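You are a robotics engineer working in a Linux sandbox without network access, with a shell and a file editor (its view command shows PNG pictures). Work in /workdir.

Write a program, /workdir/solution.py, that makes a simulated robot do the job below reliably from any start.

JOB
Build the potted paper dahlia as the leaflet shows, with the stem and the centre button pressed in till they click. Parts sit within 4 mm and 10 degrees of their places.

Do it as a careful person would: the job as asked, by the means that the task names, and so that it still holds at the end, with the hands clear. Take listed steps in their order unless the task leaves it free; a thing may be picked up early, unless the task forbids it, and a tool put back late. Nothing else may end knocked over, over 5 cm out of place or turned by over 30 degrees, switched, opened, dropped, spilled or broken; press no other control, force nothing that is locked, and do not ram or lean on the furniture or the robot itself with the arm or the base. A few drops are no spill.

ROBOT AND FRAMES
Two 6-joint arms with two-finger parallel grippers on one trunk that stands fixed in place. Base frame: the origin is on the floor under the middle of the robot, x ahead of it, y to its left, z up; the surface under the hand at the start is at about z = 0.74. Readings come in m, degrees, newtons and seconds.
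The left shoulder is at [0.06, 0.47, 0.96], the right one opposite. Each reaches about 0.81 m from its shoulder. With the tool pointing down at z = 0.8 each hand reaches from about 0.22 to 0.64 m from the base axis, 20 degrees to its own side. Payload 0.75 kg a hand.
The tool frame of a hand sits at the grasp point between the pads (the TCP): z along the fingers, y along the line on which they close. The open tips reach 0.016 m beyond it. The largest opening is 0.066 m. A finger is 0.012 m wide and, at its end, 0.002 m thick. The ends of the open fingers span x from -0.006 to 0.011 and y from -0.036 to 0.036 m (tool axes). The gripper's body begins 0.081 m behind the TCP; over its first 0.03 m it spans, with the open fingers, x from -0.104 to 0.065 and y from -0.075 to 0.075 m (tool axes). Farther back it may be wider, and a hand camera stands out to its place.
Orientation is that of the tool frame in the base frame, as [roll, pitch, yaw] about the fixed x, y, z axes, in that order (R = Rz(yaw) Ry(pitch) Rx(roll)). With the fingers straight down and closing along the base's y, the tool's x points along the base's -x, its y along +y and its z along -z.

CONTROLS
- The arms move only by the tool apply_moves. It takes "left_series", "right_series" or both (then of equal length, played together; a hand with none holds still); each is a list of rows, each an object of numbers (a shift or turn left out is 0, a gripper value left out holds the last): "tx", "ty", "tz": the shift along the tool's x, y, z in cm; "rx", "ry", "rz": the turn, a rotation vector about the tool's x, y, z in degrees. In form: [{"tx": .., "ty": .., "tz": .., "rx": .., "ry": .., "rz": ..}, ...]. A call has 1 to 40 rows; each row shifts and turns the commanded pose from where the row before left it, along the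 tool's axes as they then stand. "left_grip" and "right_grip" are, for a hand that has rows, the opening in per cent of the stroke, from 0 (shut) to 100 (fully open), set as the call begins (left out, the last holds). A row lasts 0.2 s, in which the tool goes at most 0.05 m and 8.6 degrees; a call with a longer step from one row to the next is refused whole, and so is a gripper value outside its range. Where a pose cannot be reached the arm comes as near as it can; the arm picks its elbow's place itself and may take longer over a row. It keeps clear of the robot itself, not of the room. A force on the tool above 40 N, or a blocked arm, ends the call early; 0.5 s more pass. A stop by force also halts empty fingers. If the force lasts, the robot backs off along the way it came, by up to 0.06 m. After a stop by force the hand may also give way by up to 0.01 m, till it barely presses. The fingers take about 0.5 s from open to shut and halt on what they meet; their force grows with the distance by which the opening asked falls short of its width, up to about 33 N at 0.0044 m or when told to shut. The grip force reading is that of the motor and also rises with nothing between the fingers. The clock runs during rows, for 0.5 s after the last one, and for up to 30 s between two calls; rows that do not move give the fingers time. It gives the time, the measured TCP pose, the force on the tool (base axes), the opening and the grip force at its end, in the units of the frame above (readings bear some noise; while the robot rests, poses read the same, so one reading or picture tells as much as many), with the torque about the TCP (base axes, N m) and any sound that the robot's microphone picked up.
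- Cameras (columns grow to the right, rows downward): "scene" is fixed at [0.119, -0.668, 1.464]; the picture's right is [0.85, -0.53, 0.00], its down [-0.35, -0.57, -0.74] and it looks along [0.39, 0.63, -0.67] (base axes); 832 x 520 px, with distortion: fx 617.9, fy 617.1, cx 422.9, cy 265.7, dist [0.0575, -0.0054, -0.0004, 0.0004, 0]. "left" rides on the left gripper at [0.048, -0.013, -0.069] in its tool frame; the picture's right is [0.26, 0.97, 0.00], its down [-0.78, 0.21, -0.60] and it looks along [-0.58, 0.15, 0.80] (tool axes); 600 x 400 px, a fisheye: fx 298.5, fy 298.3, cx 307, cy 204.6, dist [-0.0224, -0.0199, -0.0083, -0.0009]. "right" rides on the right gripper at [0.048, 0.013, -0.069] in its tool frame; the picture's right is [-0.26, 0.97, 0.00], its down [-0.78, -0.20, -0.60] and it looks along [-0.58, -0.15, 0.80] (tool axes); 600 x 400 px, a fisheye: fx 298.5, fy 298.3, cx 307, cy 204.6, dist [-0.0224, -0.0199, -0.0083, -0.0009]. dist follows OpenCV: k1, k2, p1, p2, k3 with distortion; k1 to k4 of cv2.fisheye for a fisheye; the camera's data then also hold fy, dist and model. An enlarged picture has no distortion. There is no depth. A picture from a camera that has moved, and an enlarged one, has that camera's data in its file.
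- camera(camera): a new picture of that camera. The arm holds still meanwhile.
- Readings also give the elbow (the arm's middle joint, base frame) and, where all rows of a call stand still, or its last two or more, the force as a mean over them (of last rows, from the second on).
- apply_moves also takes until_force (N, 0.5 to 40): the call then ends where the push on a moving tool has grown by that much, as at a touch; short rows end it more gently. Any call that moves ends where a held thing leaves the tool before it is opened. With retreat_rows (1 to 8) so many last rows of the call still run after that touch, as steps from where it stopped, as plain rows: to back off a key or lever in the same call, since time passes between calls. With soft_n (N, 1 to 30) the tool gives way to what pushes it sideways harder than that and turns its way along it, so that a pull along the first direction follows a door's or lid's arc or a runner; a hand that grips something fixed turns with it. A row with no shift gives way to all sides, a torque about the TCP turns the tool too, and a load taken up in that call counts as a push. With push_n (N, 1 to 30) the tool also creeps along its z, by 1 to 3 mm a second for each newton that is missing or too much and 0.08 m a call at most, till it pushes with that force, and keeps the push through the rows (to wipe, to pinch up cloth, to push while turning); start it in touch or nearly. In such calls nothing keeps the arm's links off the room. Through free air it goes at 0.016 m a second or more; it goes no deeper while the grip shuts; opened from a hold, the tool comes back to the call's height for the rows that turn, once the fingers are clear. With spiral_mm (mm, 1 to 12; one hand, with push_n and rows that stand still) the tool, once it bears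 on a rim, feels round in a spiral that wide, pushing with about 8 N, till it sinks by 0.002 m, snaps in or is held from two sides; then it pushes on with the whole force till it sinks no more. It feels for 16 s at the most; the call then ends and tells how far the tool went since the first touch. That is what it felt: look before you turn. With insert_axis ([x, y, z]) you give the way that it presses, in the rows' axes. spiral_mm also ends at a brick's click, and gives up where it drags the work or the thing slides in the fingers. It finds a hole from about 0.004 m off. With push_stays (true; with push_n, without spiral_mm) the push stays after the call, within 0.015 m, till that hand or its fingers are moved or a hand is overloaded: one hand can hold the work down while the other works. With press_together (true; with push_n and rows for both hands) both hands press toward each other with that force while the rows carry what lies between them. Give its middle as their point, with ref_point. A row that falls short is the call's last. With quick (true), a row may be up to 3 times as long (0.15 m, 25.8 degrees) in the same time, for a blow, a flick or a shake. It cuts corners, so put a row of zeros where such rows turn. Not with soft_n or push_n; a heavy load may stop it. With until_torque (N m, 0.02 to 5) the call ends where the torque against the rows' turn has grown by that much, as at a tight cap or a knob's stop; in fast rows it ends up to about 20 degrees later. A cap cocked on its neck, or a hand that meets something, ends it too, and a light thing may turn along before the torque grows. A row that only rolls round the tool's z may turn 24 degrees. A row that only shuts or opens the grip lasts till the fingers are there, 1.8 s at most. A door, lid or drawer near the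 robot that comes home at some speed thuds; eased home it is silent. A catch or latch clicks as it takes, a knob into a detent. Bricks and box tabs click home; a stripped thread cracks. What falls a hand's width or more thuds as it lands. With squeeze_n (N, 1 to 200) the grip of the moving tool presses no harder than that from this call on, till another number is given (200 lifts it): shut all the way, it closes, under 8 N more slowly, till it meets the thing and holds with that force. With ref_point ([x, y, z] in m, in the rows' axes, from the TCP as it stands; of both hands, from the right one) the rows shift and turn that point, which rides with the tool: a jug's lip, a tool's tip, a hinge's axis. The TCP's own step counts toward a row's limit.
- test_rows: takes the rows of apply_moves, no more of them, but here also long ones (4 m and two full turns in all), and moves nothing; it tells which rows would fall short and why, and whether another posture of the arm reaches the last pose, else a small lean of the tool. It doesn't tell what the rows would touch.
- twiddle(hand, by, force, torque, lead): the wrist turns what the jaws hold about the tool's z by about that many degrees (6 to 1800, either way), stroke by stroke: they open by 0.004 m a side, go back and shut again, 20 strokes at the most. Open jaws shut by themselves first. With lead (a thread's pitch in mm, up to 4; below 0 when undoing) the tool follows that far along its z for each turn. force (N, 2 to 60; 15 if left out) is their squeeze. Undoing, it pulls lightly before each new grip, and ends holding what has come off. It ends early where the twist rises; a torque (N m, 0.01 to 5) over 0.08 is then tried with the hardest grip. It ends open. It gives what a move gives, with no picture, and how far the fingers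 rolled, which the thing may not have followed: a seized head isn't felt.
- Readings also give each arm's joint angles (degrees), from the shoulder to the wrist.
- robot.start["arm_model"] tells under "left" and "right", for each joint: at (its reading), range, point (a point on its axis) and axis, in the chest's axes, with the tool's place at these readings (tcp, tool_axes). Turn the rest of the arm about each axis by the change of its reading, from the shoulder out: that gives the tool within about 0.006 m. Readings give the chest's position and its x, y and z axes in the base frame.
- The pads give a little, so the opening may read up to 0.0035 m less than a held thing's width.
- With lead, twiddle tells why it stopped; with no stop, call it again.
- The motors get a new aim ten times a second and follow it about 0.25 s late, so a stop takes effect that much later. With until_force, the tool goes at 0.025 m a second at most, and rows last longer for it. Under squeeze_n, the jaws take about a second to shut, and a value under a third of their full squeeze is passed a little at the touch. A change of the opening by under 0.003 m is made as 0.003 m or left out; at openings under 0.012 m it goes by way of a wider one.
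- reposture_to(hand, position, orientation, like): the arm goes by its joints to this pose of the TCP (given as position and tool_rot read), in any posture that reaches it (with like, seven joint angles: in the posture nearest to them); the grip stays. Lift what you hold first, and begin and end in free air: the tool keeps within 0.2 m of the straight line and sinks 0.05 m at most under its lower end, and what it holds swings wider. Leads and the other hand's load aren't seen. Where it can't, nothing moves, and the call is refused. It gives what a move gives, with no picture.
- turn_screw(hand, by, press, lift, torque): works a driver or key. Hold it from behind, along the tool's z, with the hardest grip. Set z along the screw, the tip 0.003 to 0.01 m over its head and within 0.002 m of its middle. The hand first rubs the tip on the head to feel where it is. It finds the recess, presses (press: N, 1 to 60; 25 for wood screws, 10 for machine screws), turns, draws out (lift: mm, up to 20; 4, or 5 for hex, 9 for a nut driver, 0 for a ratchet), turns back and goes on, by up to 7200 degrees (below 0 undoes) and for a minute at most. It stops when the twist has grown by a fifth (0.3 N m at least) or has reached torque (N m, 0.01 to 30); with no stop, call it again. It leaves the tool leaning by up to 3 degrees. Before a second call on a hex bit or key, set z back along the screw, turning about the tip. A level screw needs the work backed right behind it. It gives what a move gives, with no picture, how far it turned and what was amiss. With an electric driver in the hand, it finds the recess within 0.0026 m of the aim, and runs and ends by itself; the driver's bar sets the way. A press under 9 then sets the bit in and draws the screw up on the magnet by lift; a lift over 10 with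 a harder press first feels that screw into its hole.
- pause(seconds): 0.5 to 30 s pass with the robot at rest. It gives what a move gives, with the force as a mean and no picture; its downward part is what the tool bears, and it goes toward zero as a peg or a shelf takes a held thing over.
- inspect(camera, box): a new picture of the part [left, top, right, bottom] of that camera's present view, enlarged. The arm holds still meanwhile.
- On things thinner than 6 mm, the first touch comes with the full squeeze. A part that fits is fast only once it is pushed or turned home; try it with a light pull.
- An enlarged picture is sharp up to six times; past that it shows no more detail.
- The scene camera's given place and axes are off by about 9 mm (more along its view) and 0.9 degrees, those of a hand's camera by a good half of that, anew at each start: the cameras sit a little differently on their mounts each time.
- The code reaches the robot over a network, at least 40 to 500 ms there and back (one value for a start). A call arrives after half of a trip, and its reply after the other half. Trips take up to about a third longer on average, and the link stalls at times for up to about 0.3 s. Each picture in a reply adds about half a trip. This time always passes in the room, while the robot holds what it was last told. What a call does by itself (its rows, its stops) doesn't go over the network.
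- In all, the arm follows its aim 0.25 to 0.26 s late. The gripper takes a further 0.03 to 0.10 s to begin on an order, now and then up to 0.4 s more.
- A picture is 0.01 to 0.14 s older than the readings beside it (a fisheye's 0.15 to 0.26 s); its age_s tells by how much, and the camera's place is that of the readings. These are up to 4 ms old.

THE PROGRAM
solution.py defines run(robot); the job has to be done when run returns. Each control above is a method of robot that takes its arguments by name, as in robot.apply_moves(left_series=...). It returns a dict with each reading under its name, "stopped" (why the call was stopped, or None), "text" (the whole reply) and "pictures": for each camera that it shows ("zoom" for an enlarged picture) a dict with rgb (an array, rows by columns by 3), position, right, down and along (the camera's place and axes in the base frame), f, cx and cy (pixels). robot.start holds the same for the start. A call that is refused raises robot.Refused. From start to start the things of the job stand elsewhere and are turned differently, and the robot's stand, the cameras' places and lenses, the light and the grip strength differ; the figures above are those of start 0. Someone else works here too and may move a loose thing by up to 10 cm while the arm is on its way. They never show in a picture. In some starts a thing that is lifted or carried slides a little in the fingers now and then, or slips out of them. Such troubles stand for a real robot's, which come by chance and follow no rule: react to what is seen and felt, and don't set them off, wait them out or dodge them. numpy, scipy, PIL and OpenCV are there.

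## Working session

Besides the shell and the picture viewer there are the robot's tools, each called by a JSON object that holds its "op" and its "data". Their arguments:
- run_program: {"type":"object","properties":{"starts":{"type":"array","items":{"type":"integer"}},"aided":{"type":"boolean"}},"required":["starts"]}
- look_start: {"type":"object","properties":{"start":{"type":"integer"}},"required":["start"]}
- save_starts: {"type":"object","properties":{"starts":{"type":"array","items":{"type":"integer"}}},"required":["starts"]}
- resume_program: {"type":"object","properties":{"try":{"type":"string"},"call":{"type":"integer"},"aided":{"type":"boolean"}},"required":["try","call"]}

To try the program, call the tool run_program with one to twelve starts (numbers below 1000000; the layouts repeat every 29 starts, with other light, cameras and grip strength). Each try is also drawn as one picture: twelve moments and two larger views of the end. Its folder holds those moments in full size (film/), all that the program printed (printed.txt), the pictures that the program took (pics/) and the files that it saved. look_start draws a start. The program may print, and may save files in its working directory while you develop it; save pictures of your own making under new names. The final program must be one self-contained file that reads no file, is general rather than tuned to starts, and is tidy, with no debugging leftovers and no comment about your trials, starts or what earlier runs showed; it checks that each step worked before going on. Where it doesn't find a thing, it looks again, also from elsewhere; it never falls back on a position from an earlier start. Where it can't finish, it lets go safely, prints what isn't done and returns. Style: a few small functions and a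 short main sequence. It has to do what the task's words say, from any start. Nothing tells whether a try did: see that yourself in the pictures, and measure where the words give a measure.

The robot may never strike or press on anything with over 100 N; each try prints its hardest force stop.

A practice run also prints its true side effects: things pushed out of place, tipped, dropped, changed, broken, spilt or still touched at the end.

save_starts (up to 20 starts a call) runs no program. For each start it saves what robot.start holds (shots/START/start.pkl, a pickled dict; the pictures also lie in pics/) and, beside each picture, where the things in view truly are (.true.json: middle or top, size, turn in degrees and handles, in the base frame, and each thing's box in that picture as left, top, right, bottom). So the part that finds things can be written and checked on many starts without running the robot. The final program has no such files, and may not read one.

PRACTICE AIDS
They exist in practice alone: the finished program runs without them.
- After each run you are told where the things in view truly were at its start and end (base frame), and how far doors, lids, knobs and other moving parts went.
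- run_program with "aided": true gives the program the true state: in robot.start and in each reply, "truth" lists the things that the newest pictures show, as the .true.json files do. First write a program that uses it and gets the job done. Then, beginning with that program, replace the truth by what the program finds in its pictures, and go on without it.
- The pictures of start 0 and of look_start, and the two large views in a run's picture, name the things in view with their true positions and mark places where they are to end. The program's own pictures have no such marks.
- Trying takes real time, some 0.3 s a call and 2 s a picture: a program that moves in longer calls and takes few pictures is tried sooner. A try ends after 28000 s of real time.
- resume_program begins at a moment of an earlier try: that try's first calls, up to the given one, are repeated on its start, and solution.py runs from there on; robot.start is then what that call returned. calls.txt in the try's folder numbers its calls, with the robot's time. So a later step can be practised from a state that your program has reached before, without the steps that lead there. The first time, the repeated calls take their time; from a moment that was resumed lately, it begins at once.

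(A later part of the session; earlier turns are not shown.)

```bash
cd /workdir && ls && ls src dev runs && wc -l src/*.py
```

```text
__pycache__
dev
pics
runs
shots
sol.py
solution.py
src
start0
view
dev:
build.sh
cache_3317_1219.pkl
cache_3646_2037.pkl
cal010.pkl
camlib.py
colstat.py
common.py
data.py
e10.py
e11.py
e12.py
e2.py
e3.py
e4.py
e5.py
e6.py
e7.py
e8.py
e9.py
fitmodel.py
gridview.py
kin.py
leafrect.py
lib.py
obs.pkl
pnp.py
save.py
t1.py
t2.py
t3.py
t4.py
t5.py
t6.py
t7.py
t8.py

runs:
002_start0
003_start0
004_start0
005_start0
005_start2
005_start7
006_start0
007_start0
008_start0
009_start0
010_start0
010_start1
010_start2
010_start3
010_start4
010_start5
010_start6
010_start7
010_start8
010_start9
011_start0
011_start5
012_start0
013_start0
014_start0
015_start0
015_start5

src:
00_head.py
05_kit.py
10_geometry.py
20_view.py
30_find.py
40_arm.py
50_calibrate.py
60_plan.py
   15 src/00_head.py
   22 src/05_kit.py
  100 src/10_geometry.py
   71 src/20_view.py
  137 src/30_find.py
  124 src/40_arm.py
   60 src/50_calibrate.py
   39 src/60_plan.py
  568 total
```

```bash
cd /workdir && cat src/00_head.py src/05_kit.py src/10_geometry.py src/20_view.py
```

```text
"""Builds the potted paper dahlia.

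Each hand works with its camera on top, so that it looks straight down past the fingertips.
The arms first calibrate themselves on the parts that lie on the table. Then the stem is planted,
the rings are taken by their hubs and threaded on in the leaflet's order and turn, and the button
is pressed on. Lengths are in metres and angles in degrees.
"""
from collections import namedtuple
from itertools import product

import cv2
import numpy as np
from scipy.optimize import least_squares
from scipy.spatial.transform import Rotation


# ---------------------------------------------------------------- the kit

TABLE = 0.74
# length, width: outline seen from above; rim: height of that outline
Part = namedtuple("Part", "colour length width rim")
PARTS = {
    "pot": Part("white", 0.080, 0.080, 0.047),
    "felt disc": Part("grey", 0.054, 0.054, 0.0055),
    "sleeve": Part("green", 0.012, 0.013, 0.010),
    "large leaves": Part("green", 0.152, 0.039, 0.007),
    "small leaves": Part("green", 0.109, 0.029, 0.007),
    "calyx": Part("green", 0.044, 0.046, 0.007),
    "crimson ring": Part("pink", 0.121, 0.120, 0.009),
    "dark pink ring": Part("pink", 0.106, 0.104, 0.011),
    "rose pink ring": Part("pink", 0.092, 0.088, 0.014),
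    "coral ring": Part("coral", 0.078, 0.076, 0.015),
    "peach ring": Part("peach", 0.064, 0.062, 0.016),
    "cream ring": Part("cream", 0.050, 0.048, 0.016),
    "stamen ring": Part("yellow", 0.022, 0.025, 0.007),
    "button": Part("brown", 0.015, 0.016, 0.009),
}
# ---------------------------------------------------------------- geometry

SIDE = {"left": -1.0, "right": 1.0}
UPPER_ARM, ELBOW_OFFSET, FOREARM, HAND = 0.3, 0.06, 0.2996, 0.1997
JOINT_LOW = np.array([-175, -104, 14, -175, 2, -175])
JOINT_HIGH = np.array([175, 71, 178, 175, 126, 175])
SLACK = np.array([5, 1.7, 10, 70, 10, 4])  # what a plan leaves free of these ranges
UP = np.array([0.0, 0.0, 1.0])


def frame(position=(0, 0, 0), rotation=None):
    pose = np.eye(4)
    pose[:3, 3] = position
    if rotation is not None:
        pose[:3, :3] = rotation
    return pose


def turn(vector):
    return Rotation.from_rotvec(vector, degrees=True).as_matrix()


def turn_of(rotation):
    return Rotation.from_matrix(rotation).as_rotvec(degrees=True)


def about_y(angle):
    c, s = np.cos(np.radians(angle)), np.sin(np.radians(angle))
    return np.array([[c, 0, s], [0, 1, 0], [-s, 0, c]])


def about_z(angle):
    c, s = np.cos(np.radians(angle)), np.sin(np.radians(angle))
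    return np.array([[c, -s, 0], [s, c, 0], [0, 0, 1]])


def apply(pose, points):
    return np.asarray(points) @ pose[:3, :3].T + pose[:3, 3]


def raised(pose, height):
    return frame(height * UP) @ pose


def unit(vector):
    return vector / np.linalg.norm(vector, axis=-1, keepdims=True)


def bearing(vector):
    return np.degrees(np.arctan2(vector[1], vector[0]))


def heading(angle):
    angle = np.radians(angle)
    return np.stack([np.cos(angle), np.sin(angle), 0 * angle], -1)


def wrap(angle, period=360.0):
    return (angle + period / 2) % period - period / 2


def apart(a, b):
    """Distance in plan view."""
    return np.linalg.norm((np.asarray(a) - b)[..., :2], axis=-1)


def hand_rotation(azimuth, tilt):
    """Fingers lean from straight down toward the azimuth and close level; the camera is on top."""
    return about_z(azimuth) @ about_y(180 - tilt) @ about_z(180)


def shoulder(hand):
    return np.array([0.06, -0.47 * SIDE[hand], 0.96])


def forward(hand, q):
    """Tool pose and elbow position of the nominal arm."""
    side = SIDE[hand]
    upper = about_z(side * q[0]) @ about_y(q[1])
    elbow = shoulder(hand) + upper @ (ELBOW_OFFSET, 0, UPPER_ARM)
    fore = upper @ about_y(q[2])
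    tool = fore @ about_z(side * q[3]) @ about_y(q[4]) @ about_z(side * q[5])
    return frame(elbow + fore[:, 2] * FOREARM + tool[:, 2] * HAND, tool), elbow


def inverse(hand, pose):
    """Joint angles of the nominal arm for a tool pose, or None if it is too far."""
    side = SIDE[hand]
    wrist = pose[:3, 3] - pose[:3, 2] * HAND - shoulder(hand)
    upper, skew = np.hypot(UPPER_ARM, ELBOW_OFFSET), np.arctan2(ELBOW_OFFSET, UPPER_ARM)
    cosine = (wrist @ wrist - upper ** 2 - FOREARM ** 2) / (2 * upper * FOREARM)
    if abs(cosine) > 1:
        return None
    bend = np.arccos(cosine)
    lean = np.arctan2(np.hypot(*wrist[:2]), wrist[2]) - np.arctan2(FOREARM * np.sin(bend), upper + FOREARM * cosine)
    m = (about_z(bearing(wrist)) @ about_y(np.degrees(lean + bend))).T @ pose[:3, :3]
    return np.array([side * bearing(wrist), np.degrees(lean - skew), np.degrees(bend + skew), side * bearing(m[:, 2]),
                     np.degrees(np.arccos(np.clip(m[2, 2], -1, 1))), side * bearing((-m[2, 0], m[2, 1]))])


# ---------------------------------------------------------------- pictures

class View:
    """A picture with its camera's lens and pose."""

    def __init__(self, picture, pose=None):
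        self.rgb = picture["rgb"]
        left, _, right = np.linalg.svd(np.array([picture["right"], picture["down"], picture["along"]]).T)
        self.pose = frame(picture["position"], left @ right) if pose is None else pose
        self.focal = np.array([picture["f"], picture.get("fy", picture["f"])])
        self.middle = np.array([picture["cx"], picture["cy"]])
        self.fisheye = np.asarray(picture["dist"]) if picture.get("model") == "fisheye" else None

    @property
    def eye(self):
        return self.pose[:3, 3]

    def project(self, points):
        local = (np.asarray(points) - self.eye) @ self.pose[:3, :3]
        if self.fisheye is None:
            return local[..., :2] / np.maximum(local[..., 2:], 1e-6) * self.focal + self.middle
        radius = np.linalg.norm(local[..., :2], axis=-1, keepdims=True) + 1e-12
        angle = np.minimum(np.arctan2(radius, local[..., 2:]), 1.2)
        return local[..., :2] / radius * self._bent(angle) * self.focal + self.middle

    def ray(self, pixels):
        flat = (np.asarray(pixels, float) - self.middle) / self.focal
        radius = np.linalg.norm(flat, axis=-1, keepdims=True) + 1e-12
        angle = np.arctan(radius) if self.fisheye is None else radius.copy()
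        for _ in range(0 if self.fisheye is None else 12):
            angle += radius - self._bent(angle)
        return np.concatenate([flat / radius * np.sin(angle), np.cos(angle)], -1) @ self.pose[:3, :3].T

    def at_height(self, pixels, height):
        ray = self.ray(pixels)
        return self.eye + ray * (height - self.eye[2]) / ray[..., 2:]

    def sample(self, points):
        """Colours at a two-dimensional array of points; black outside the picture."""
        pixels = self.project(points).astype(np.float32)
        return cv2.remap(self.rgb.astype(np.float32), pixels[..., 0], pixels[..., 1], cv2.INTER_LINEAR)

    def tone_at(self, points, blur=0.8):
        """Tones relative to the table's at a two-dimensional array of points."""
        return tones(cv2.GaussianBlur(self.sample(points), (0, 0), blur)) - wood_tone(tones(self.rgb[::3, ::3]))

    def _bent(self, angle):
        return angle * (1 + angle ** 2 * np.polyval(self.fisheye[::-1], angle ** 2))


def plan_grid(middle, reach, step):
    """A level grid of points round the middle; rows run along y and columns along x."""
    offsets = np.arange(-round(reach / step), round(reach / step) + 1) * step
    return np.stack(np.meshgrid(offsets, offsets, [0.0]), -1)[:, :, 0] + middle


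def tones(rgb):
    """Logarithms of red over green, green over blue, and green."""
    logs = np.log(rgb + 4.0)
    return np.stack([logs[..., 0] - logs[..., 1], logs[..., 1] - logs[..., 2], logs[..., 1]], -1)


def wood_tone(tone):
    """The tone of the table, which is most of what is bright and yellowish."""
    flat = tone.reshape(-1, 3)
    flat = flat[(flat[:, 0] > 0) & (flat[:, 0] < 0.4) & (flat[:, 1] > 0.17) & (flat[:, 1] < 0.65) & (flat[:, 2] > 4.1)]
    if len(flat) < 200:
        return np.array([0.18, 0.34, 5.15])
    return np.median(flat[flat[:, 2] > np.percentile(flat[:, 2], 85) - 0.6], axis=0)
```

```bash
cd /workdir && cat src/30_find.py
```

```text
# ---------------------------------------------------------------- finding things on the table

Sighting = namedtuple("Sighting", "name position turn view whole size")
Thing = namedtuple("Thing", "name position turn votes")
PLAN_STEP = 0.001


def colour_masks(tone):
    """Where each colour of the kit is, from tones relative to the table's."""
    red, yellow, light = tone[..., 0], tone[..., 1], tone[..., 2]
    warm, rich = red - 0.8 * yellow, red + yellow
    return {
        "wood": (abs(warm) < 0.1) & (rich > -0.22) & (rich < 0.6) & (light > -1.0),
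        "green": (red < -0.15) & (yellow > -0.1) & (warm < -0.2) & (light > -2.8),
        "yellow": (red > -0.15) & (yellow > 0.45) & (light > -1.1),
        "pink": (red > 0.15) & (yellow < -0.17) & (warm > 0.33),
        "coral": (warm > 0.15) & (yellow > -0.25) & (light > -1.0),
        "brown": (warm > 0.08) & (rich > 0.04) & (light < -0.2),
        "grey": (warm > 0.02) & (warm < 0.3) & (rich < 0.08) & (light < -0.35) & (light > -1.6),
        "white": (rich < -0.2) & (light > -0.25),
    }


def outlines(mask, seam):
    """The outer outlines of a mask's blobs, after closing its seams."""
    mask = cv2.morphologyEx(mask.astype(np.uint8), cv2.MORPH_CLOSE, cv2.getStructuringElement(cv2.MORPH_ELLIPSE, (seam, seam)))
    return [c for c in cv2.findContours(mask, cv2.RETR_LIST, cv2.CHAIN_APPROX_NONE)[0] if cv2.contourArea(c, True) < -80]


def surroundings(outline, mask):
    """The share of a band round an outline that lies in the mask."""
    left, top, width, height = cv2.boundingRect(outline)
    if min(left, top) < 8 or max(left + width, top + height) > len(mask) - 8:
        return 0.0
    band = np.zeros((height + 16, width + 16), np.uint8)
    for thickness, value in ((13, 1), (7, 0), (-1, 0)):
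        cv2.drawContours(band, [outline], 0, value, thickness, offset=(8 - left, 8 - top))
    return mask[top - 8:top + height + 8, left - 8:left + width + 8][band > 0].mean()


def coloured_things(view, grid, masks):
    """Parts that stand out by their colour, told apart by their size."""
    for colour in masks.keys() & {part.colour for part in PARTS.values()}:
        for outline in outlines(masks[colour], 7 if colour == "green" else 3):
            moments = cv2.moments(outline)
            spot = grid[0, 0] + np.array([moments["m10"], moments["m01"], 0]) / moments["m00"] * PLAN_STEP
            width, length = np.sort(cv2.minAreaRect(outline)[1]) * PLAN_STEP
            slant = apart(spot, view.eye) / (view.eye[2] - spot[2])
            fits = []
            for name, part in PARTS.items():
                scale = (view.eye[2] - TABLE - part.rim) / (view.eye[2] - spot[2])
                stretch = 1.5 * part.rim * slant if part.length < 0.06 else 0.0
                misfit = max(abs(length * scale - part.length - stretch) / (0.1 * part.length + 0.005),
                             abs(width * scale - part.width) / (0.1 * part.width + 0.005))
                if part.colour == colour and misfit < 1 and moments["m00"] * PLAN_STEP ** 2 > 0.45 * length * width:
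                    fits.append((misfit, name, view.eye + (spot - view.eye) * scale, (length * scale - stretch, width * scale)))
            if fits and slant < 1.3:
                _, name, position, size = min(fits)
                clear = surroundings(outline, ~masks["white"] if name == "pot" else masks["wood"])
                axis = 0.5 * bearing((moments["mu20"] - moments["mu02"], 2 * moments["mu11"]))
                if clear > 0.7:
                    yield Sighting(name, position, axis, view, clear > 0.93, size)


def pale_rings(view, grid, tone, masks):
    """The peach and cream rings are nearly the table's colour, so they are found by their bright hubs."""
    radius = apart(plan_grid(np.zeros(3), 0.046, PLAN_STEP), 0)
    bore, hub, foot = (((radius >= low) & (radius < high)).astype(np.float32) for low, high in ((0, 0.003), (0.005, 0.0075), (0.009, 0.012)))
    light, half = np.ascontiguousarray(tone[..., 2]), len(radius) // 2
    bore, hub, foot = (cv2.filter2D(light, -1, band[half - 12:half + 13, half - 12:half + 13] / band.sum()) for band in (bore, hub, foot))
    score = np.minimum(0.5 * (hub - bore), hub - foot + 0.02)
    peaks = (score > 0.05) & (score == cv2.dilate(score, np.ones((21, 21)))) & (hub > -0.5)
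    for row, column in np.argwhere(peaks[half:-half, half:-half]):
        window = np.s_[row:row + len(radius), column:column + len(radius)]
        petals, table = (radius > 0.012) & (radius < 0.019), (radius > 0.038) & (radius < 0.046) & masks["wood"][window]
        foreign = (masks["green"] | masks["yellow"])[window][radius < 0.019].any() or np.percentile(light[window][petals], 10) < -1.0
        if table.sum() > 1500 and not foreign:
            red, yellow, _ = np.median(tone[window][petals], axis=0) - np.median(tone[window][table], axis=0)
            warm, rich = red - 0.8 * yellow, red + yellow
            name = "peach ring" if 0.045 < warm < 0.19 and rich > -0.05 else "cream ring" if abs(warm) < 0.04 and rich < -0.03 else None
            if name:
                yield Sighting(name, grid[row + half, column + half], 0.0, view, False, (warm, rich))


def sightings(view):
    """The parts that a picture shows on the table."""
    grid = plan_grid(np.r_[view.eye[:2], TABLE + 0.01], min(0.45, 1.5 * (view.eye[2] - TABLE)), PLAN_STEP)
    tone = view.tone_at(grid)
    masks = colour_masks(tone)
    return [*coloured_things(view, grid, masks), *pale_rings(view, grid, tone, masks)]


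def gather(seen):
    """The things that sightings agree on, best seen first, as (name, position, turn, votes)."""
    seen, things = sorted(seen, key=lambda s: not s.whole), []
    while seen:
        groups = [[s for s in seen if s.name == seed.name and apart(s.position, seed.position) < 0.011] for seed in seen]
        group = max(groups, key=lambda g: sum(1 + s.whole for s in g))
        best = [s for s in group if s.whole == group[0].whole]
        things.append(Thing(group[0].name, np.median([s.position for s in best], axis=0), best[0].turn, sum(1 + s.whole for s in group)))
        seen = [s for s in seen if apart(s.position, things[-1].position) > 0.5 * PARTS[things[-1].name].width + 0.006]
    return things


def votes_for(colour, views, grid):
    """How many of the views show that colour at each point of the grid."""
    return sum(colour_masks(view.tone_at(grid, 0.3))[colour].astype(np.float32) for view in views)


def find_upright_stem(views, middle, reach, heights):
    """Points of the stem at these heights, where views from different places all show green; None if there is none."""
    grid = plan_grid(np.r_[middle[:2], 0], reach, 0.002)
    votes = np.array([votes_for("green", views, grid + height * UP) for height in heights])
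    score = cv2.GaussianBlur(np.min([cv2.dilate(v, np.ones((3, 3))) for v in votes], axis=0), (0, 0), 1.5)
    near = apart(grid, grid.reshape(-1, 3)[score.argmax()]) < 0.011
    weights = [np.maximum(v[near] - 0.6 * v[near].max(), 0) for v in votes]
    if score.max() < 1.7:
        return None
    return np.array([w @ grid[near] / w.sum() + height * UP for w, height in zip(weights, heights)])


def leaflet_columns(views):
    """The leaning leaflet as upright columns (x, y, radius, top), from the line where wood turns to white."""
    grid = plan_grid(np.array([0.65, 0.05, TABLE]), 0.42, 0.006)
    white, wood = votes_for("white", views, grid), votes_for("wood", views, grid)
    slope = np.stack(np.gradient((white - wood) / (white + wood + 1))[::-1], -1).reshape(-1, 2)
    points, edges = grid.reshape(-1, 3), []
    for angle in range(-48, 49, 3):
        rise = np.maximum(slope @ heading(angle)[:2], 0) ** 2
        lines = (points @ heading(angle) / 0.01 + 100).astype(int)
        on = lines == np.bincount(lines, rise).argmax()
        edges.append((rise[on].sum(), angle, rise[on] @ points[on] / (rise[on].sum() + 1e-9)))
    _, angle, middle = max(edges)
    return np.array([[*(middle + (back + 0.012) * heading(angle) + along * heading(angle + 90))[:2], 0.014, TABLE + 1.73 * (back + 0.012)]
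                     for back in np.arange(0, 0.15, 0.02) for along in np.arange(-0.24, 0.25, 0.02)])
```

```bash
cd /workdir && cat src/40_arm.py src/50_calibrate.py src/60_plan.py
```

```text
# ---------------------------------------------------------------- the arms

PINCH = np.array([-0.002, 0.0, 0.016])  # the fingertips' lowest corner, in tool axes
FULL_OPENING = 0.066
# Friction keeps a joint behind its aim: usual readings less aims after a rising and a falling move.
LAG_RISING = np.array([-0.1, 0.3, 0.1, -0.2, -0.1, -0.2])
LAG_FALLING = np.array([0.1, 1.6, 1.0, 0.2, 0.3, 0.2])
FRICTION_BAND = np.array([0.8, 2.2, 1.5, 0.9, 1.0, 0.8])


class Arm:
    """One arm with its calibration. Its poses are true poses of the tool's axes at the pinch point."""

    def __init__(self, robot, hand):
        self.robot, self.hand = robot, hand
        self.offsets, self.base, self.mount = np.zeros(6), np.eye(4), np.eye(4)
        self.reply = robot.start
        self.aim, self.lag = self.joints, LAG_RISING
        self.camera = np.linalg.inv(self.read_pose) @ View(robot.start["pictures"][hand]).pose

    def reading(self, name):
        return self.reply[f"{self.hand}_{name}"]

    @property
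    def read_pose(self):
        return frame(self.reading("position"), Rotation.from_euler("xyz", self.reading("tool_rot"), degrees=True).as_matrix())

    @property
    def joints(self):
        return inverse(self.hand, self.read_pose)

    @property
    def pose(self):
        return self.pose_at(self.joints)

    def pose_at(self, joints):
        return self.base @ forward(self.hand, joints + self.offsets)[0] @ frame(PINCH)

    def camera_at(self, joints):
        return self.pose_at(joints) @ frame(-PINCH) @ self.mount @ self.camera

    def solve(self, pose, slack=0.0):
        """Joint readings for a pose; None if it is out of reach or within the slack of a joint's end."""
        joints = inverse(self.hand, np.linalg.inv(self.base) @ pose @ frame(-PINCH))
        if joints is None:
            return None
        joints = joints - self.offsets
        return joints if np.all((joints > JOINT_LOW + slack) & (joints < JOINT_HIGH - slack)) else None

    def line(self, start, end, step):
        """Joint readings along a straight line between two poses that are turned alike, without the start."""
        count = max(1, int(np.ceil(np.linalg.norm((end - start)[:3, 3]) / step - 0.01)))
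        return [self.solve(start + (end - start) * k / count) for k in range(1, count + 1)]

    def rows(self, aims):
        poses = [forward(self.hand, joints)[0] for joints in [self.aim, *aims]]
        steps = [np.linalg.inv(a) @ b for a, b in zip(poses, poses[1:])]
        return [dict(zip(("tx", "ty", "tz", "rx", "ry", "rz"), np.r_[100 * s[:3, 3], turn_of(s[:3, :3])].tolist())) for s in steps]

    def play(self, aims, **options):
        """Sends the arm through joint aims, a row for each; False if it was stopped."""
        rows, self.aim = self.rows(aims), aims[-1]
        for first in range(0, len(rows), 40):
            self.reply = self.robot.apply_moves(**{f"{self.hand}_series": rows[first:first + 40]}, **options)
            if self.reply["stopped"]:
                return False
        return True

    def reset(self, joints):
        """Goes to a posture by the robot's own means, after which the commanded pose is known again."""
        pose = forward(self.hand, joints)[0]
        angles = Rotation.from_matrix(pose[:3, :3]).as_euler("xyz", degrees=True)
        self.reply = self.robot.reposture_to(hand=self.hand, position=pose[:3, 3].tolist(), orientation=angles.tolist(),
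                                             like=np.insert(joints, 2, 0.0).tolist())
        self.aim, self.lag = joints, LAG_RISING

    def swing(self, joints):
        """A quick move along a straight line in joint space."""
        for count in range(1, 200):
            aims = np.linspace(self.aim, joints, count + 1)
            poses = [forward(self.hand, q)[0] for q in aims]
            if all(np.linalg.norm((b - a)[:3, 3]) < 0.045 and np.trace(a[:3, :3].T @ b[:3, :3]) > 2.98 for a, b in zip(poses, poses[1:])):
                return self.play([*aims[1:], joints])

    def slide(self, start, end, step, **options):
        return self.play([joints - self.lag for joints in self.line(start, end, step)], **options)

    def settle(self, pose, tolerance=0.0006, run_up=0.012):
        """Comes down on a pose until it is met. Each joint arrives from the same side every time, so its lag repeats."""
        goal, high = self.solve(pose), self.solve(raised(pose, run_up))
        rising = goal - high > -0.02
        if self.lag is LAG_RISING:
            self.lag = np.where(rising, LAG_RISING, LAG_FALLING)
        path = [high - np.where(rising, 1, -1) * FRICTION_BAND] * 2 + [high, *self.line(raised(pose, run_up), pose, 0.003), goal]
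        for gain in (1.0, 1.0, 0.7, 0.7, 0.5, 0.5, 0.5):
            self.play([joints - self.lag for joints in path])
            miss = (self.pose - pose)[:3, 3]
            print("   settle", miss * 1000, turn_of(self.pose[:3, :3] @ pose[:3, :3].T))
            if np.linalg.norm(miss * (1, 1, 0.6)) < tolerance:
                break
            self.lag = self.lag + gain * (self.solve(frame(0.1 * miss) @ pose) - goal) / 0.1

    def grip(self, opening, **options):
        return self.play([self.aim] * 2, **{f"{self.hand}_grip": min(100.0, 100 * opening / FULL_OPENING)}, **options)

    def joints_in(self, picture):
        return inverse(self.hand, View(picture).pose @ np.linalg.inv(self.camera))

    def view_of(self, picture):
        return View(picture, self.camera_at(self.joints_in(picture)))

    def look(self):
        return self.view_of(self.robot.camera(camera=self.hand)["pictures"][self.hand])

    def zoom(self, point, reach):
        """An enlarged picture of the surroundings of a point."""
        view = View(self.robot.start["pictures"][self.hand], self.camera_at(self.joints))
        half = np.clip(reach / np.linalg.norm(point - view.eye) * view.focal[0], 50, 190)
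        middle = np.clip(view.project(point), half, np.array(view.rgb.shape[1::-1]) - half)
        box = np.r_[middle - half, middle + half].round().astype(int).tolist()
        self.picture = self.robot.inspect(camera=self.hand, box=box)
        return self.view_of(self.picture["pictures"]["zoom"])


# ---------------------------------------------------------------- self-calibration

# likely errors of the joints' zeros, the arm's foot (shift, turn) and the camera's mount (shift, turn)
ERROR_SPREAD = np.repeat([1.0, 3.0, 0.008, 0.5, 0.004, 0.5], 3)
FINGERTIPS = np.array([[0.008, -0.0335, 0.016], [0.008, 0.0335, 0.016]])


def set_errors(arm, errors):
    errors = errors * ERROR_SPREAD
    foot = frame(shoulder(arm.hand))
    arm.offsets = errors[:6]
    arm.base = foot @ frame(errors[6:9], turn(errors[9:12])) @ np.linalg.inv(foot)
    arm.mount = frame(errors[12:15], turn(errors[15:18]))


def calibrate(arms, shots):
    """Adjusts the arms' errors until the pictures agree on where the parts lie; gives the misfit in pixels."""
    seen = [(index, s) for index, (arm, picture) in enumerate(shots) for s in sightings(arm.view_of(picture)) if s.whole and s.name != "sleeve"]
    names = sorted({s.name for _, s in seen})
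    places = np.array([np.median([s.position for _, s in seen if s.name == name], axis=0) for name in names])
    seen = [(index, s) for index, s in seen if apart(s.position, places[names.index(s.name)]) < 0.08]
    which_shot, which_place = np.array([(index, names.index(s.name)) for index, s in seen]).T
    rays = np.array([unit(s.position - s.view.eye) @ s.view.pose[:3, :3] for _, s in seen])
    postures = [(arm, arm.joints_in(picture)) for arm, picture in shots]
    tip_rays = [fingertip_rays(arm, [picture for owner, picture in shots if owner is arm]) for arm in arms]
    count = len(arms) * len(ERROR_SPREAD)

    def misfits(x):
        for arm, errors in zip(arms, np.split(x[:count], len(arms))):
            set_errors(arm, errors)
        poses = np.array([arm.camera_at(joints) for arm, joints in postures])[which_shot]
        points = places + np.pad(x[count:].reshape(-1, 2), ((0, 0), (0, 1))) * 0.01
        parts = np.einsum("ni,nij->nj", unit(points[which_place] - poses[:, :3, 3]), poses[:, :3, :3]) - rays
        tips = [unit(apply(np.linalg.inv(arm.mount @ arm.camera), FINGERTIPS)) - tip for arm, tip in zip(arms, tip_rays)]
        return 300 * np.vstack([parts, *tips])

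    x = np.zeros(count + 2 * len(names))
    for scale in (10.0, 3.0, 1.2, 1.2):
        weights = 1 / np.hypot(1, np.linalg.norm(misfits(x), axis=1, keepdims=True) / scale)
        x = least_squares(lambda y: np.r_[(misfits(y) * weights).ravel(), 0.6 * y[:count]], x, max_nfev=4).x
    calibrate.debug = (x, names, places + np.pad(x[count:].reshape(-1, 2), ((0, 0), (0, 1))) * 0.01, [s.name for _, s in seen], np.linalg.norm(misfits(x), axis=1))
    return np.median(np.linalg.norm(misfits(x), axis=1))


def fingertip_rays(arm, pictures):
    """Rays, in the camera's axes, to the upper corners of the open fingers, which alone stay dark in all pictures."""
    view = View(pictures[0], arm.camera)
    brightest = np.max([p["rgb"][..., 1] / np.percentile(p["rgb"][..., 1], 90) for p in pictures], axis=0).astype(np.float32)
    rays = []
    for tip in FINGERTIPS:
        middle = view.project(tip)
        outward = unit(view.project(tip + (0.001, -0.001 * np.sign(tip[1]) * 0.6, 0.001)) - middle)
        pixels = plan_grid(np.r_[middle, 0], 45, 0.25)[..., :2].astype(np.float32)
        patch = cv2.remap(brightest, pixels[..., 0], pixels[..., 1], cv2.INTER_CUBIC)
        finger = max(outlines(patch < 0.55, 3), key=cv2.contourArea)[:, 0]
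        corner = finger[np.argsort(finger @ outward)[-5:]]
        rays.append(view.ray(pixels[corner[:, 1], corner[:, 0]].mean(axis=0)) @ arm.camera[:3, :3])
    return np.array(rays)


# ---------------------------------------------------------------- room for the hand

TRAVEL = 1.025
# the hand as balls (x, y, z, radius) in tool axes: fingers, body, wrist and the two cameras
HAND_BALLS = np.array([(0, y * 0.024, -0.02, 0.014) for y in (-1, 1)] + [(0, y * 0.032, -0.055, 0.022) for y in (-1, 1)]
                      + [(0, y * 0.025, -0.1, 0.029) for y in (-2, -1, 0, 1, 2)] + [(0, 0, -0.15, 0.042), (0, 0, -0.2, 0.042)]
                      + [(-0.05, 0, -0.115, 0.024), (-0.09, -0.01, -0.117, 0.025), (-0.09, 0.01, -0.117, 0.025), (0.05, 0, -0.08, 0.027)])
DECK_FRONT, DECK_TOP = 0.181, 0.836  # the robot's own deck, which it keeps clear of
SKEWS = [sign * skew for skew in range(8, 93, 3) for sign in (1, -1)]
Stance = namedtuple("Stance", "cost arm azimuth tilt")


def clearance(arm, joints, columns):
    """How far hand and forearm stay from upright columns (x, y, radius, top) when they come down to a posture."""
    read, elbow = forward(arm.hand, joints)
    balls = apply(read, HAND_BALLS[:, :3])
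    if np.any(np.hypot(np.maximum(balls[:, 0] - DECK_FRONT, 0), np.maximum(balls[:, 2] - DECK_TOP, 0)) < HAND_BALLS[:, 3]):
        return -1.0
    points = apply(arm.pose_at(joints), HAND_BALLS[:, :3] - PINCH)
    points = np.vstack([points, np.linspace(points[10], elbow, 7)[1:]])
    beside = np.maximum(apart(points[:, None], columns[:, :3]) - columns[:, 2], 0)
    above = np.maximum(points[:, 2:] - columns[:, 3], 0)
    return np.min(np.hypot(beside, above) - np.r_[HAND_BALLS[:, 3], [0.042] * 6][:, None])


def stances(arms, point, tilts, columns):
    """The ways in which a hand can come straight down to a point, best first."""
    found = []
    for arm, tilt, skew in product(arms, tilts, SKEWS):
        azimuth = bearing(point - shoulder(arm.hand)) + skew
        pose = frame(point, hand_rotation(azimuth, tilt))
        low, high = arm.solve(pose, SLACK), arm.solve(raised(pose, TRAVEL - point[2]), SLACK)
        room = -1.0 if low is None or high is None else clearance(arm, low, columns)
        if room > 0.008:
            cramped = max(0, 0.03 - room) * 60 + max(0, 45 - min(low[2], high[2])) / 25 + max(0, 35 - min(low[4], high[4])) / 20
            found.append(Stance(cramped + abs(abs(skew) - 25) / 80 + abs(tilt - 31) / 15, arm, azimuth, tilt))
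    return sorted(found, key=lambda stance: stance.cost)
```

```bash
cd /workdir && cat dev/build.sh dev/save.py dev/common.py dev/e9.py dev/data.py; cat runs/015_start0/out.txt; ls runs/015_start0 | head -100
```

```text
#!/bin/bash
# usage: dev/build.sh [extra files...]  -> solution.py
cd /workdir; cat src/*.py "$@" > solution.py; python -m py_compile solution.py


import pickle, time
from PIL import Image
np.set_printoptions(precision=2, suppress=True, linewidth=200)
def save(name, r, extra=None):
    for k, v in r['pictures'].items():
        Image.fromarray(v['rgb']).save(name + '.png')
        pickle.dump(dict({a: b for a, b in v.items() if a != 'rgb'}, extra=extra, truth=r.get('truth'), reply={a: b for a, b in r.items() if a not in ('pictures', 'truth')}), open(name + '.pkl', 'wb'))
import os
SURVEY = [(0.30, 0.14, 1.03, -20, 26), (0.38, 0.30, 1.08, -55, 42), (0.55, 0.28, 1.03, -25, 32), (0.45, 0.08, 1.05, -45, 40),
          (0.32, 0.12, 1.03, 60, 24), (0.36, 0.02, 1.08, 25, 46), (0.53, 0.12, 1.04, 50, 30), (0.48, 0.28, 1.03, 20, 40), (0.28, 0.28, 1.04, 35, 35)]
def posture(arm, x, y, z, skew, tilt):
    p = np.array([x, -SIDE[arm.hand] * y, z])
    return arm.solve(frame(p, hand_rotation(bearing(p - shoulder(arm.hand)) - SIDE[arm.hand] * skew, tilt)) @ frame(PINCH))
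def rest(a): a.swing(posture(a, 0.22, 0.36, 1.06, -25 if a.aim[5] > 0 else 25, 20))
def boot(robot):
    arms = [Arm(robot, h) for h in SIDE]
    key = '/workdir/dev/cache_%d_%d.pkl' % tuple(np.round(np.array(robot.start['left_position'][:2]) * 1e4))
    for a in arms: a.reset(posture(a, 0.22, 0.36, 1.06, -25, 20))
    if os.path.exists(key):
        x, things, stem, leaflet = pickle.load(open(key, 'rb'))
        for a, e in zip(arms, np.split(x[:36], 2)): set_errors(a, e)
        return arms, [Thing(*t) for t in things], stem, leaflet
    shots = []
    for a in arms:
        for n, s in enumerate(SURVEY):
            a.swing(posture(a, *s)); r = robot.camera(camera=a.hand); save(f'{a.hand}_{n}', r); shots.append((a, r['pictures'][a.hand]))
        rest(a)
    print('misfit', calibrate(arms, shots))
    V = [a.view_of(p) for a, p in shots]
    things = gather([g for v in V for g in sightings(v)])
    things = [t for t in things if t.votes > 2]
    stem = find_upright_stem(V, np.array([.5, .05]), .4, [.81, .86, .91, .95]); leaflet = leaflet_columns(V)
    try: pickle.dump((calibrate.debug[0], [tuple(t) for t in things], stem, leaflet), open(key, 'wb'))
    except Exception as e: print('no cache', e); pickle.dump((calibrate.debug[0], [tuple(t) for t in things], stem, leaflet), open(os.path.basename(key), 'wb'))
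    return arms, things, stem, leaflet
def keep(label, a, **extra):
    save(label, a.picture, dict(extra, cam=a.camera_at(a.joints_in(a.picture['pictures']['zoom'])), pose=a.pose, hand=a.hand, gap=a.reading('finger_gap')))

def go_high(a, pose):
    q = a.solve(raised(pose, TRAVEL - pose[2, 3])) - (LAG_RISING + LAG_FALLING) / 2
    if q[5] * a.aim[5] < 0:
        rest(a); a.swing(posture(a, 0.22, 0.36, 1.06, -25 if q[5] > 0 else 25, 20))
    a.swing(q); a.reset(q)
    return raised(pose, TRAVEL - pose[2, 3])
GR = {'felt disc': (0.054, 0.003, 0.011), 'sleeve': (0.014, 0.009, 0.02), 'button': (0.016, 0.008, 0.018), 'stamen ring': (0.022, 0.002, 0.010)}
def run(robot):
    arms, things, stem, leaflet = boot(robot)
    pot = [t for t in things if t.name == 'pot'][0].position
    cols = np.vstack([leaflet, [*stem[1][:2], 0.008, 0.97], [*stem[0][:2], 0.04, 0.775], [*pot[:2], 0.045, 0.79]])
    jobs = []; f = open('out.txt', 'w')
    for k, t in enumerate(things):
        if t.name == 'pot': continue
        hub, gh, top = GR.get(t.name, (0.016, 0.004, 0.010))
        p = np.r_[t.position[:2], TABLE + gh]
        st = stances(arms, p, (30, 35, 25, 40, 15, 6, 44), cols)
        if st: jobs.append((st[0], k, t, hub, top, frame(p, hand_rotation(st[0].azimuth, st[0].tilt))))
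        else: print('no way', t.name, file=f)
    for a in arms:
        for st, k, t, hub, top, P in jobs:
            if st.arm is not a: continue
            n = '%02d_%s' % (k, t.name.split()[0]); print(n, a.hand, a.reply['time'])
            topp = np.r_[t.position[:2], TABLE + top]
            high = go_high(a, P); hover = raised(P, TABLE + 0.03 - P[2, 3])
            a.grip(hub + 0.009)
            a.slide(high, raised(hover, 0.012), 0.04); a.settle(hover)
            a.zoom(topp, 0.03 if hub < .03 else .04); keep(n + '_a', a, point=topp, name=t.name)
            a.slide(hover, P, 0.004); o = [n, a.hand[0], st.tilt, 'down', (a.pose - P)[:3, 3] * 1000, a.reading('ft_force'), a.reply['stopped']]
            a.zoom(topp, 0.03 if hub < .03 else .04); keep(n + '_b', a, point=topp, name=t.name)
            a.grip(0, squeeze_n=8); o += ['shut', a.reading('finger_gap'), a.reading('grasp_force'), (a.pose - P)[:3, 3] * 1000]; G = a.pose
            a.slide(P, raised(P, 0.06), 0.015); o += ['up', a.reading('finger_gap'), a.reply['stopped']]
            held = apply(a.pose @ np.linalg.inv(G), topp)
            a.zoom(held, 0.015 if hub < .03 else .035); keep(n + '_c', a, point=held, name=t.name)
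            a.zoom(held, 0.07); keep(n + '_d', a, point=held, name=t.name)
            a.slide(raised(P, 0.06), raised(P, 0.012), 0.02); a.slide(raised(P, 0.012), raised(P, 0.0005), 0.004)
            a.grip(hub + 0.009); a.slide(P, high, 0.04); print(*o, file=f, flush=True)
        rest(a)
    print('\n' * 30)
import sys,json,pickle,glob
sys.path.insert(0,'/workdir')
import cv2,numpy as np
def load(path):
    c=pickle.load(open(path+'.pkl','rb')); c['rgb']=cv2.imread(path+'.png')[:,:,::-1].copy(); return c
def truth(s):
    d={}
    for cam in ('scene','left','right'):
        for t in json.load(open(f'/workdir/shots/{s}/pics/000_{cam}.true.json'))['things']: d[(t['name'],tuple(t['centre']))]=t
    return list(d.values())
def grid(ims,w,scale=1):
    ims=[np.clip(i,0,255).astype(np.uint8) for i in ims]; ims=[i if i.ndim==3 else np.dstack([i]*3) for i in ims]
    while len(ims)%w: ims.append(ims[0]*0)
    g=np.vstack([np.hstack(ims[i:i+w]) for i in range(0,len(ims),w)])
    if scale!=1: g=cv2.resize(g,None,fx=scale,fy=scale,interpolation=cv2.INTER_AREA if scale<1 else cv2.INTER_CUBIC)
    cv2.imwrite('/workdir/view/a.png',g[:,:,::-1])
NAME={'weighted clay pot':'pot','felt soil disc':'felt disc','stem sleeve':'sleeve','large leaf pair':'large leaves','small leaf pair':'small leaves','star calyx':'calyx','crimson petal ring':'crimson ring','dark pink petal ring':'dark pink ring','rose pink petal ring':'rose pink ring','coral petal ring':'coral ring','peach petal ring':'peach ring','cream petal ring':'cream ring','stamen ring':'stamen ring','flower stem':'stem'}
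def survey(run,s,N=9):
    import sol
    class R: start=pickle.load(open(f'/workdir/shots/{s}/start.pkl','rb'))
    arms=[sol.Arm(R,h) for h in sol.SIDE]; shots=[]
    for a in arms:
        for n in range(N):
            c=load(f'/workdir/runs/{run}_start{s}/{a.hand}_{n}'); shots.append((a,c))
    return arms,shots
00_sleeve l 30 down [-1.14  1.53 -0.77] [-1.3, 0.6, 1.8] None shut 0.013 5.5 [-0.17  1.16 -1.01] up 0.0126 None
02_calyx l 30 down [-0.64  1.5   0.23] [0.5, -0.4, 1.1] None shut 0.0174 9.4 [-1.14  1.12 -1.28] up 0.0174 None
03_sleeve l 30 down [-0.83  0.67  0.64] [-0.2, 0.4, 0.6] None shut 0.0134 6.7 [-0.48  0.51 -0.56] up 0.0134 None
04_stamen l 30 down [-0.61  2.73 -2.77] [-1.1, 2.2, 2.6] None shut 0.0226 8.3 [-0.46  1.91 -2.55] up 0.0226 None
07_button l 30 down [-2.41  0.85 -1.97] [-0.8, 0.7, 2.3] None shut 0.0186 5.6 [-1.82  0.25 -1.95] up 0.0186 None
08_coral l 30 down [-3.07  0.99  0.56] [-5.0, 1.4, 6.7] None shut 0.0173 7.1 [-2.23  0.52 -0.84] up 0.0173 None
09_large l 30 down [-2.16  1.46 -0.85] [-0.6, 1.9, 2.9] None shut 0.015 9.4 [-2.32  0.66 -2.04] up 0.0149 None
11_crimson l 30 down [-3.43  2.52 -1.35] [-2.0, 1.1, 1.9] None shut 0.0174 8.7 [-2.69  1.89 -1.24] up 0.0174 None
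13_cream l 30 down [-0.14  0.15  2.87] [-3.1, 3.3, 11.6] None shut 0.0163 4.7 [-0.58 -0.94  0.19] up 0.0163 None
05_sleeve r 30 down [-1.38 -1.31 -1.74] [-0.3, -0.5, 1.8] None shut 0.0134 6.6 [-1.03 -0.78 -1.82] up 0.0134 None
06_felt r 30 down [-1.44 -1.25 -0.3 ] [-0.4, -0.3, 2.5] None shut 0.0518 8.1 [-1.36 -0.5  -0.19] up 0.0518 None
10_rose r 30 down [-3.18 -1.11  0.11] [-1.5, -1.4, 2.9] None shut 0.0162 7.9 [-2.24 -1.19 -0.87] up 0.0162 None
12_small r 30 down [-1.55 -0.76 -0.43] [-0.4, -0.7, 2.6] None shut 0.0154 7.6 [-1.13 -0.77 -0.93] up 0.0154 None
14_peach r 30 down [-0.43 -0.19  2.36] [-2.4, -3.7, 5.4] None shut 0.0162 8.8 [-0.    0.01  0.27] up 0.0162 None
15_dark r 30 down [-1.22  0.04 -0.13] [-0.5, 0.1, 2.5] None shut 0.0163 8.2 [-1.56 -0.04 -1.33] up 0.0163 None
00_sleeve_a.pkl
00_sleeve_a.png
00_sleeve_b.pkl
00_sleeve_b.png
00_sleeve_c.pkl
00_sleeve_c.png
00_sleeve_d.pkl
00_sleeve_d.png
02_calyx_a.pkl
02_calyx_a.png
02_calyx_b.pkl
02_calyx_b.png
02_calyx_c.pkl
02_calyx_c.png
02_calyx_d.pkl
02_calyx_d.png
03_sleeve_a.pkl
03_sleeve_a.png
03_sleeve_b.pkl
03_sleeve_b.png
03_sleeve_c.pkl
03_sleeve_c.png
03_sleeve_d.pkl
03_sleeve_d.png
04_stamen_a.pkl
04_stamen_a.png
04_stamen_b.pkl
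04_stamen_b.png
04_stamen_c.pkl
04_stamen_c.png
04_stamen_d.pkl
04_stamen_d.png
05_sleeve_a.pkl
05_sleeve_a.png
05_sleeve_b.pkl
05_sleeve_b.png
05_sleeve_c.pkl
05_sleeve_c.png
05_sleeve_d.pkl
05_sleeve_d.png
06_felt_a.pkl
06_felt_a.png
06_felt_b.pkl
06_felt_b.png
06_felt_c.pkl
06_felt_c.png
06_felt_d.pkl
06_felt_d.png
07_button_a.pkl
07_button_a.png
07_button_b.pkl
07_button_b.png
07_button_c.pkl
07_button_c.png
07_button_d.pkl
07_button_d.png
08_coral_a.pkl
08_coral_a.png
08_coral_b.pkl
08_coral_b.png
08_coral_c.pkl
08_coral_c.png
08_coral_d.pkl
08_coral_d.png
09_large_a.pkl
09_large_a.png
09_large_b.pkl
09_large_b.png
09_large_c.pkl
09_large_c.png
09_large_d.pkl
09_large_d.png
10_rose_a.pkl
10_rose_a.png
10_rose_b.pkl
10_rose_b.png
10_rose_c.pkl
10_rose_c.png
10_rose_d.pkl
10_rose_d.png
11_crimson_a.pkl
11_crimson_a.png
11_crimson_b.pkl
11_crimson_b.png
11_crimson_c.pkl
11_crimson_c.png
11_crimson_d.pkl
11_crimson_d.png
12_small_a.pkl
12_small_a.png
12_small_b.pkl
12_small_b.png
12_small_c.pkl
12_small_c.png
12_small_d.pkl
12_small_d.png
13_cream_a.pkl
13_cream_a.png
13_cream_b.pkl
13_cream_b.png
```

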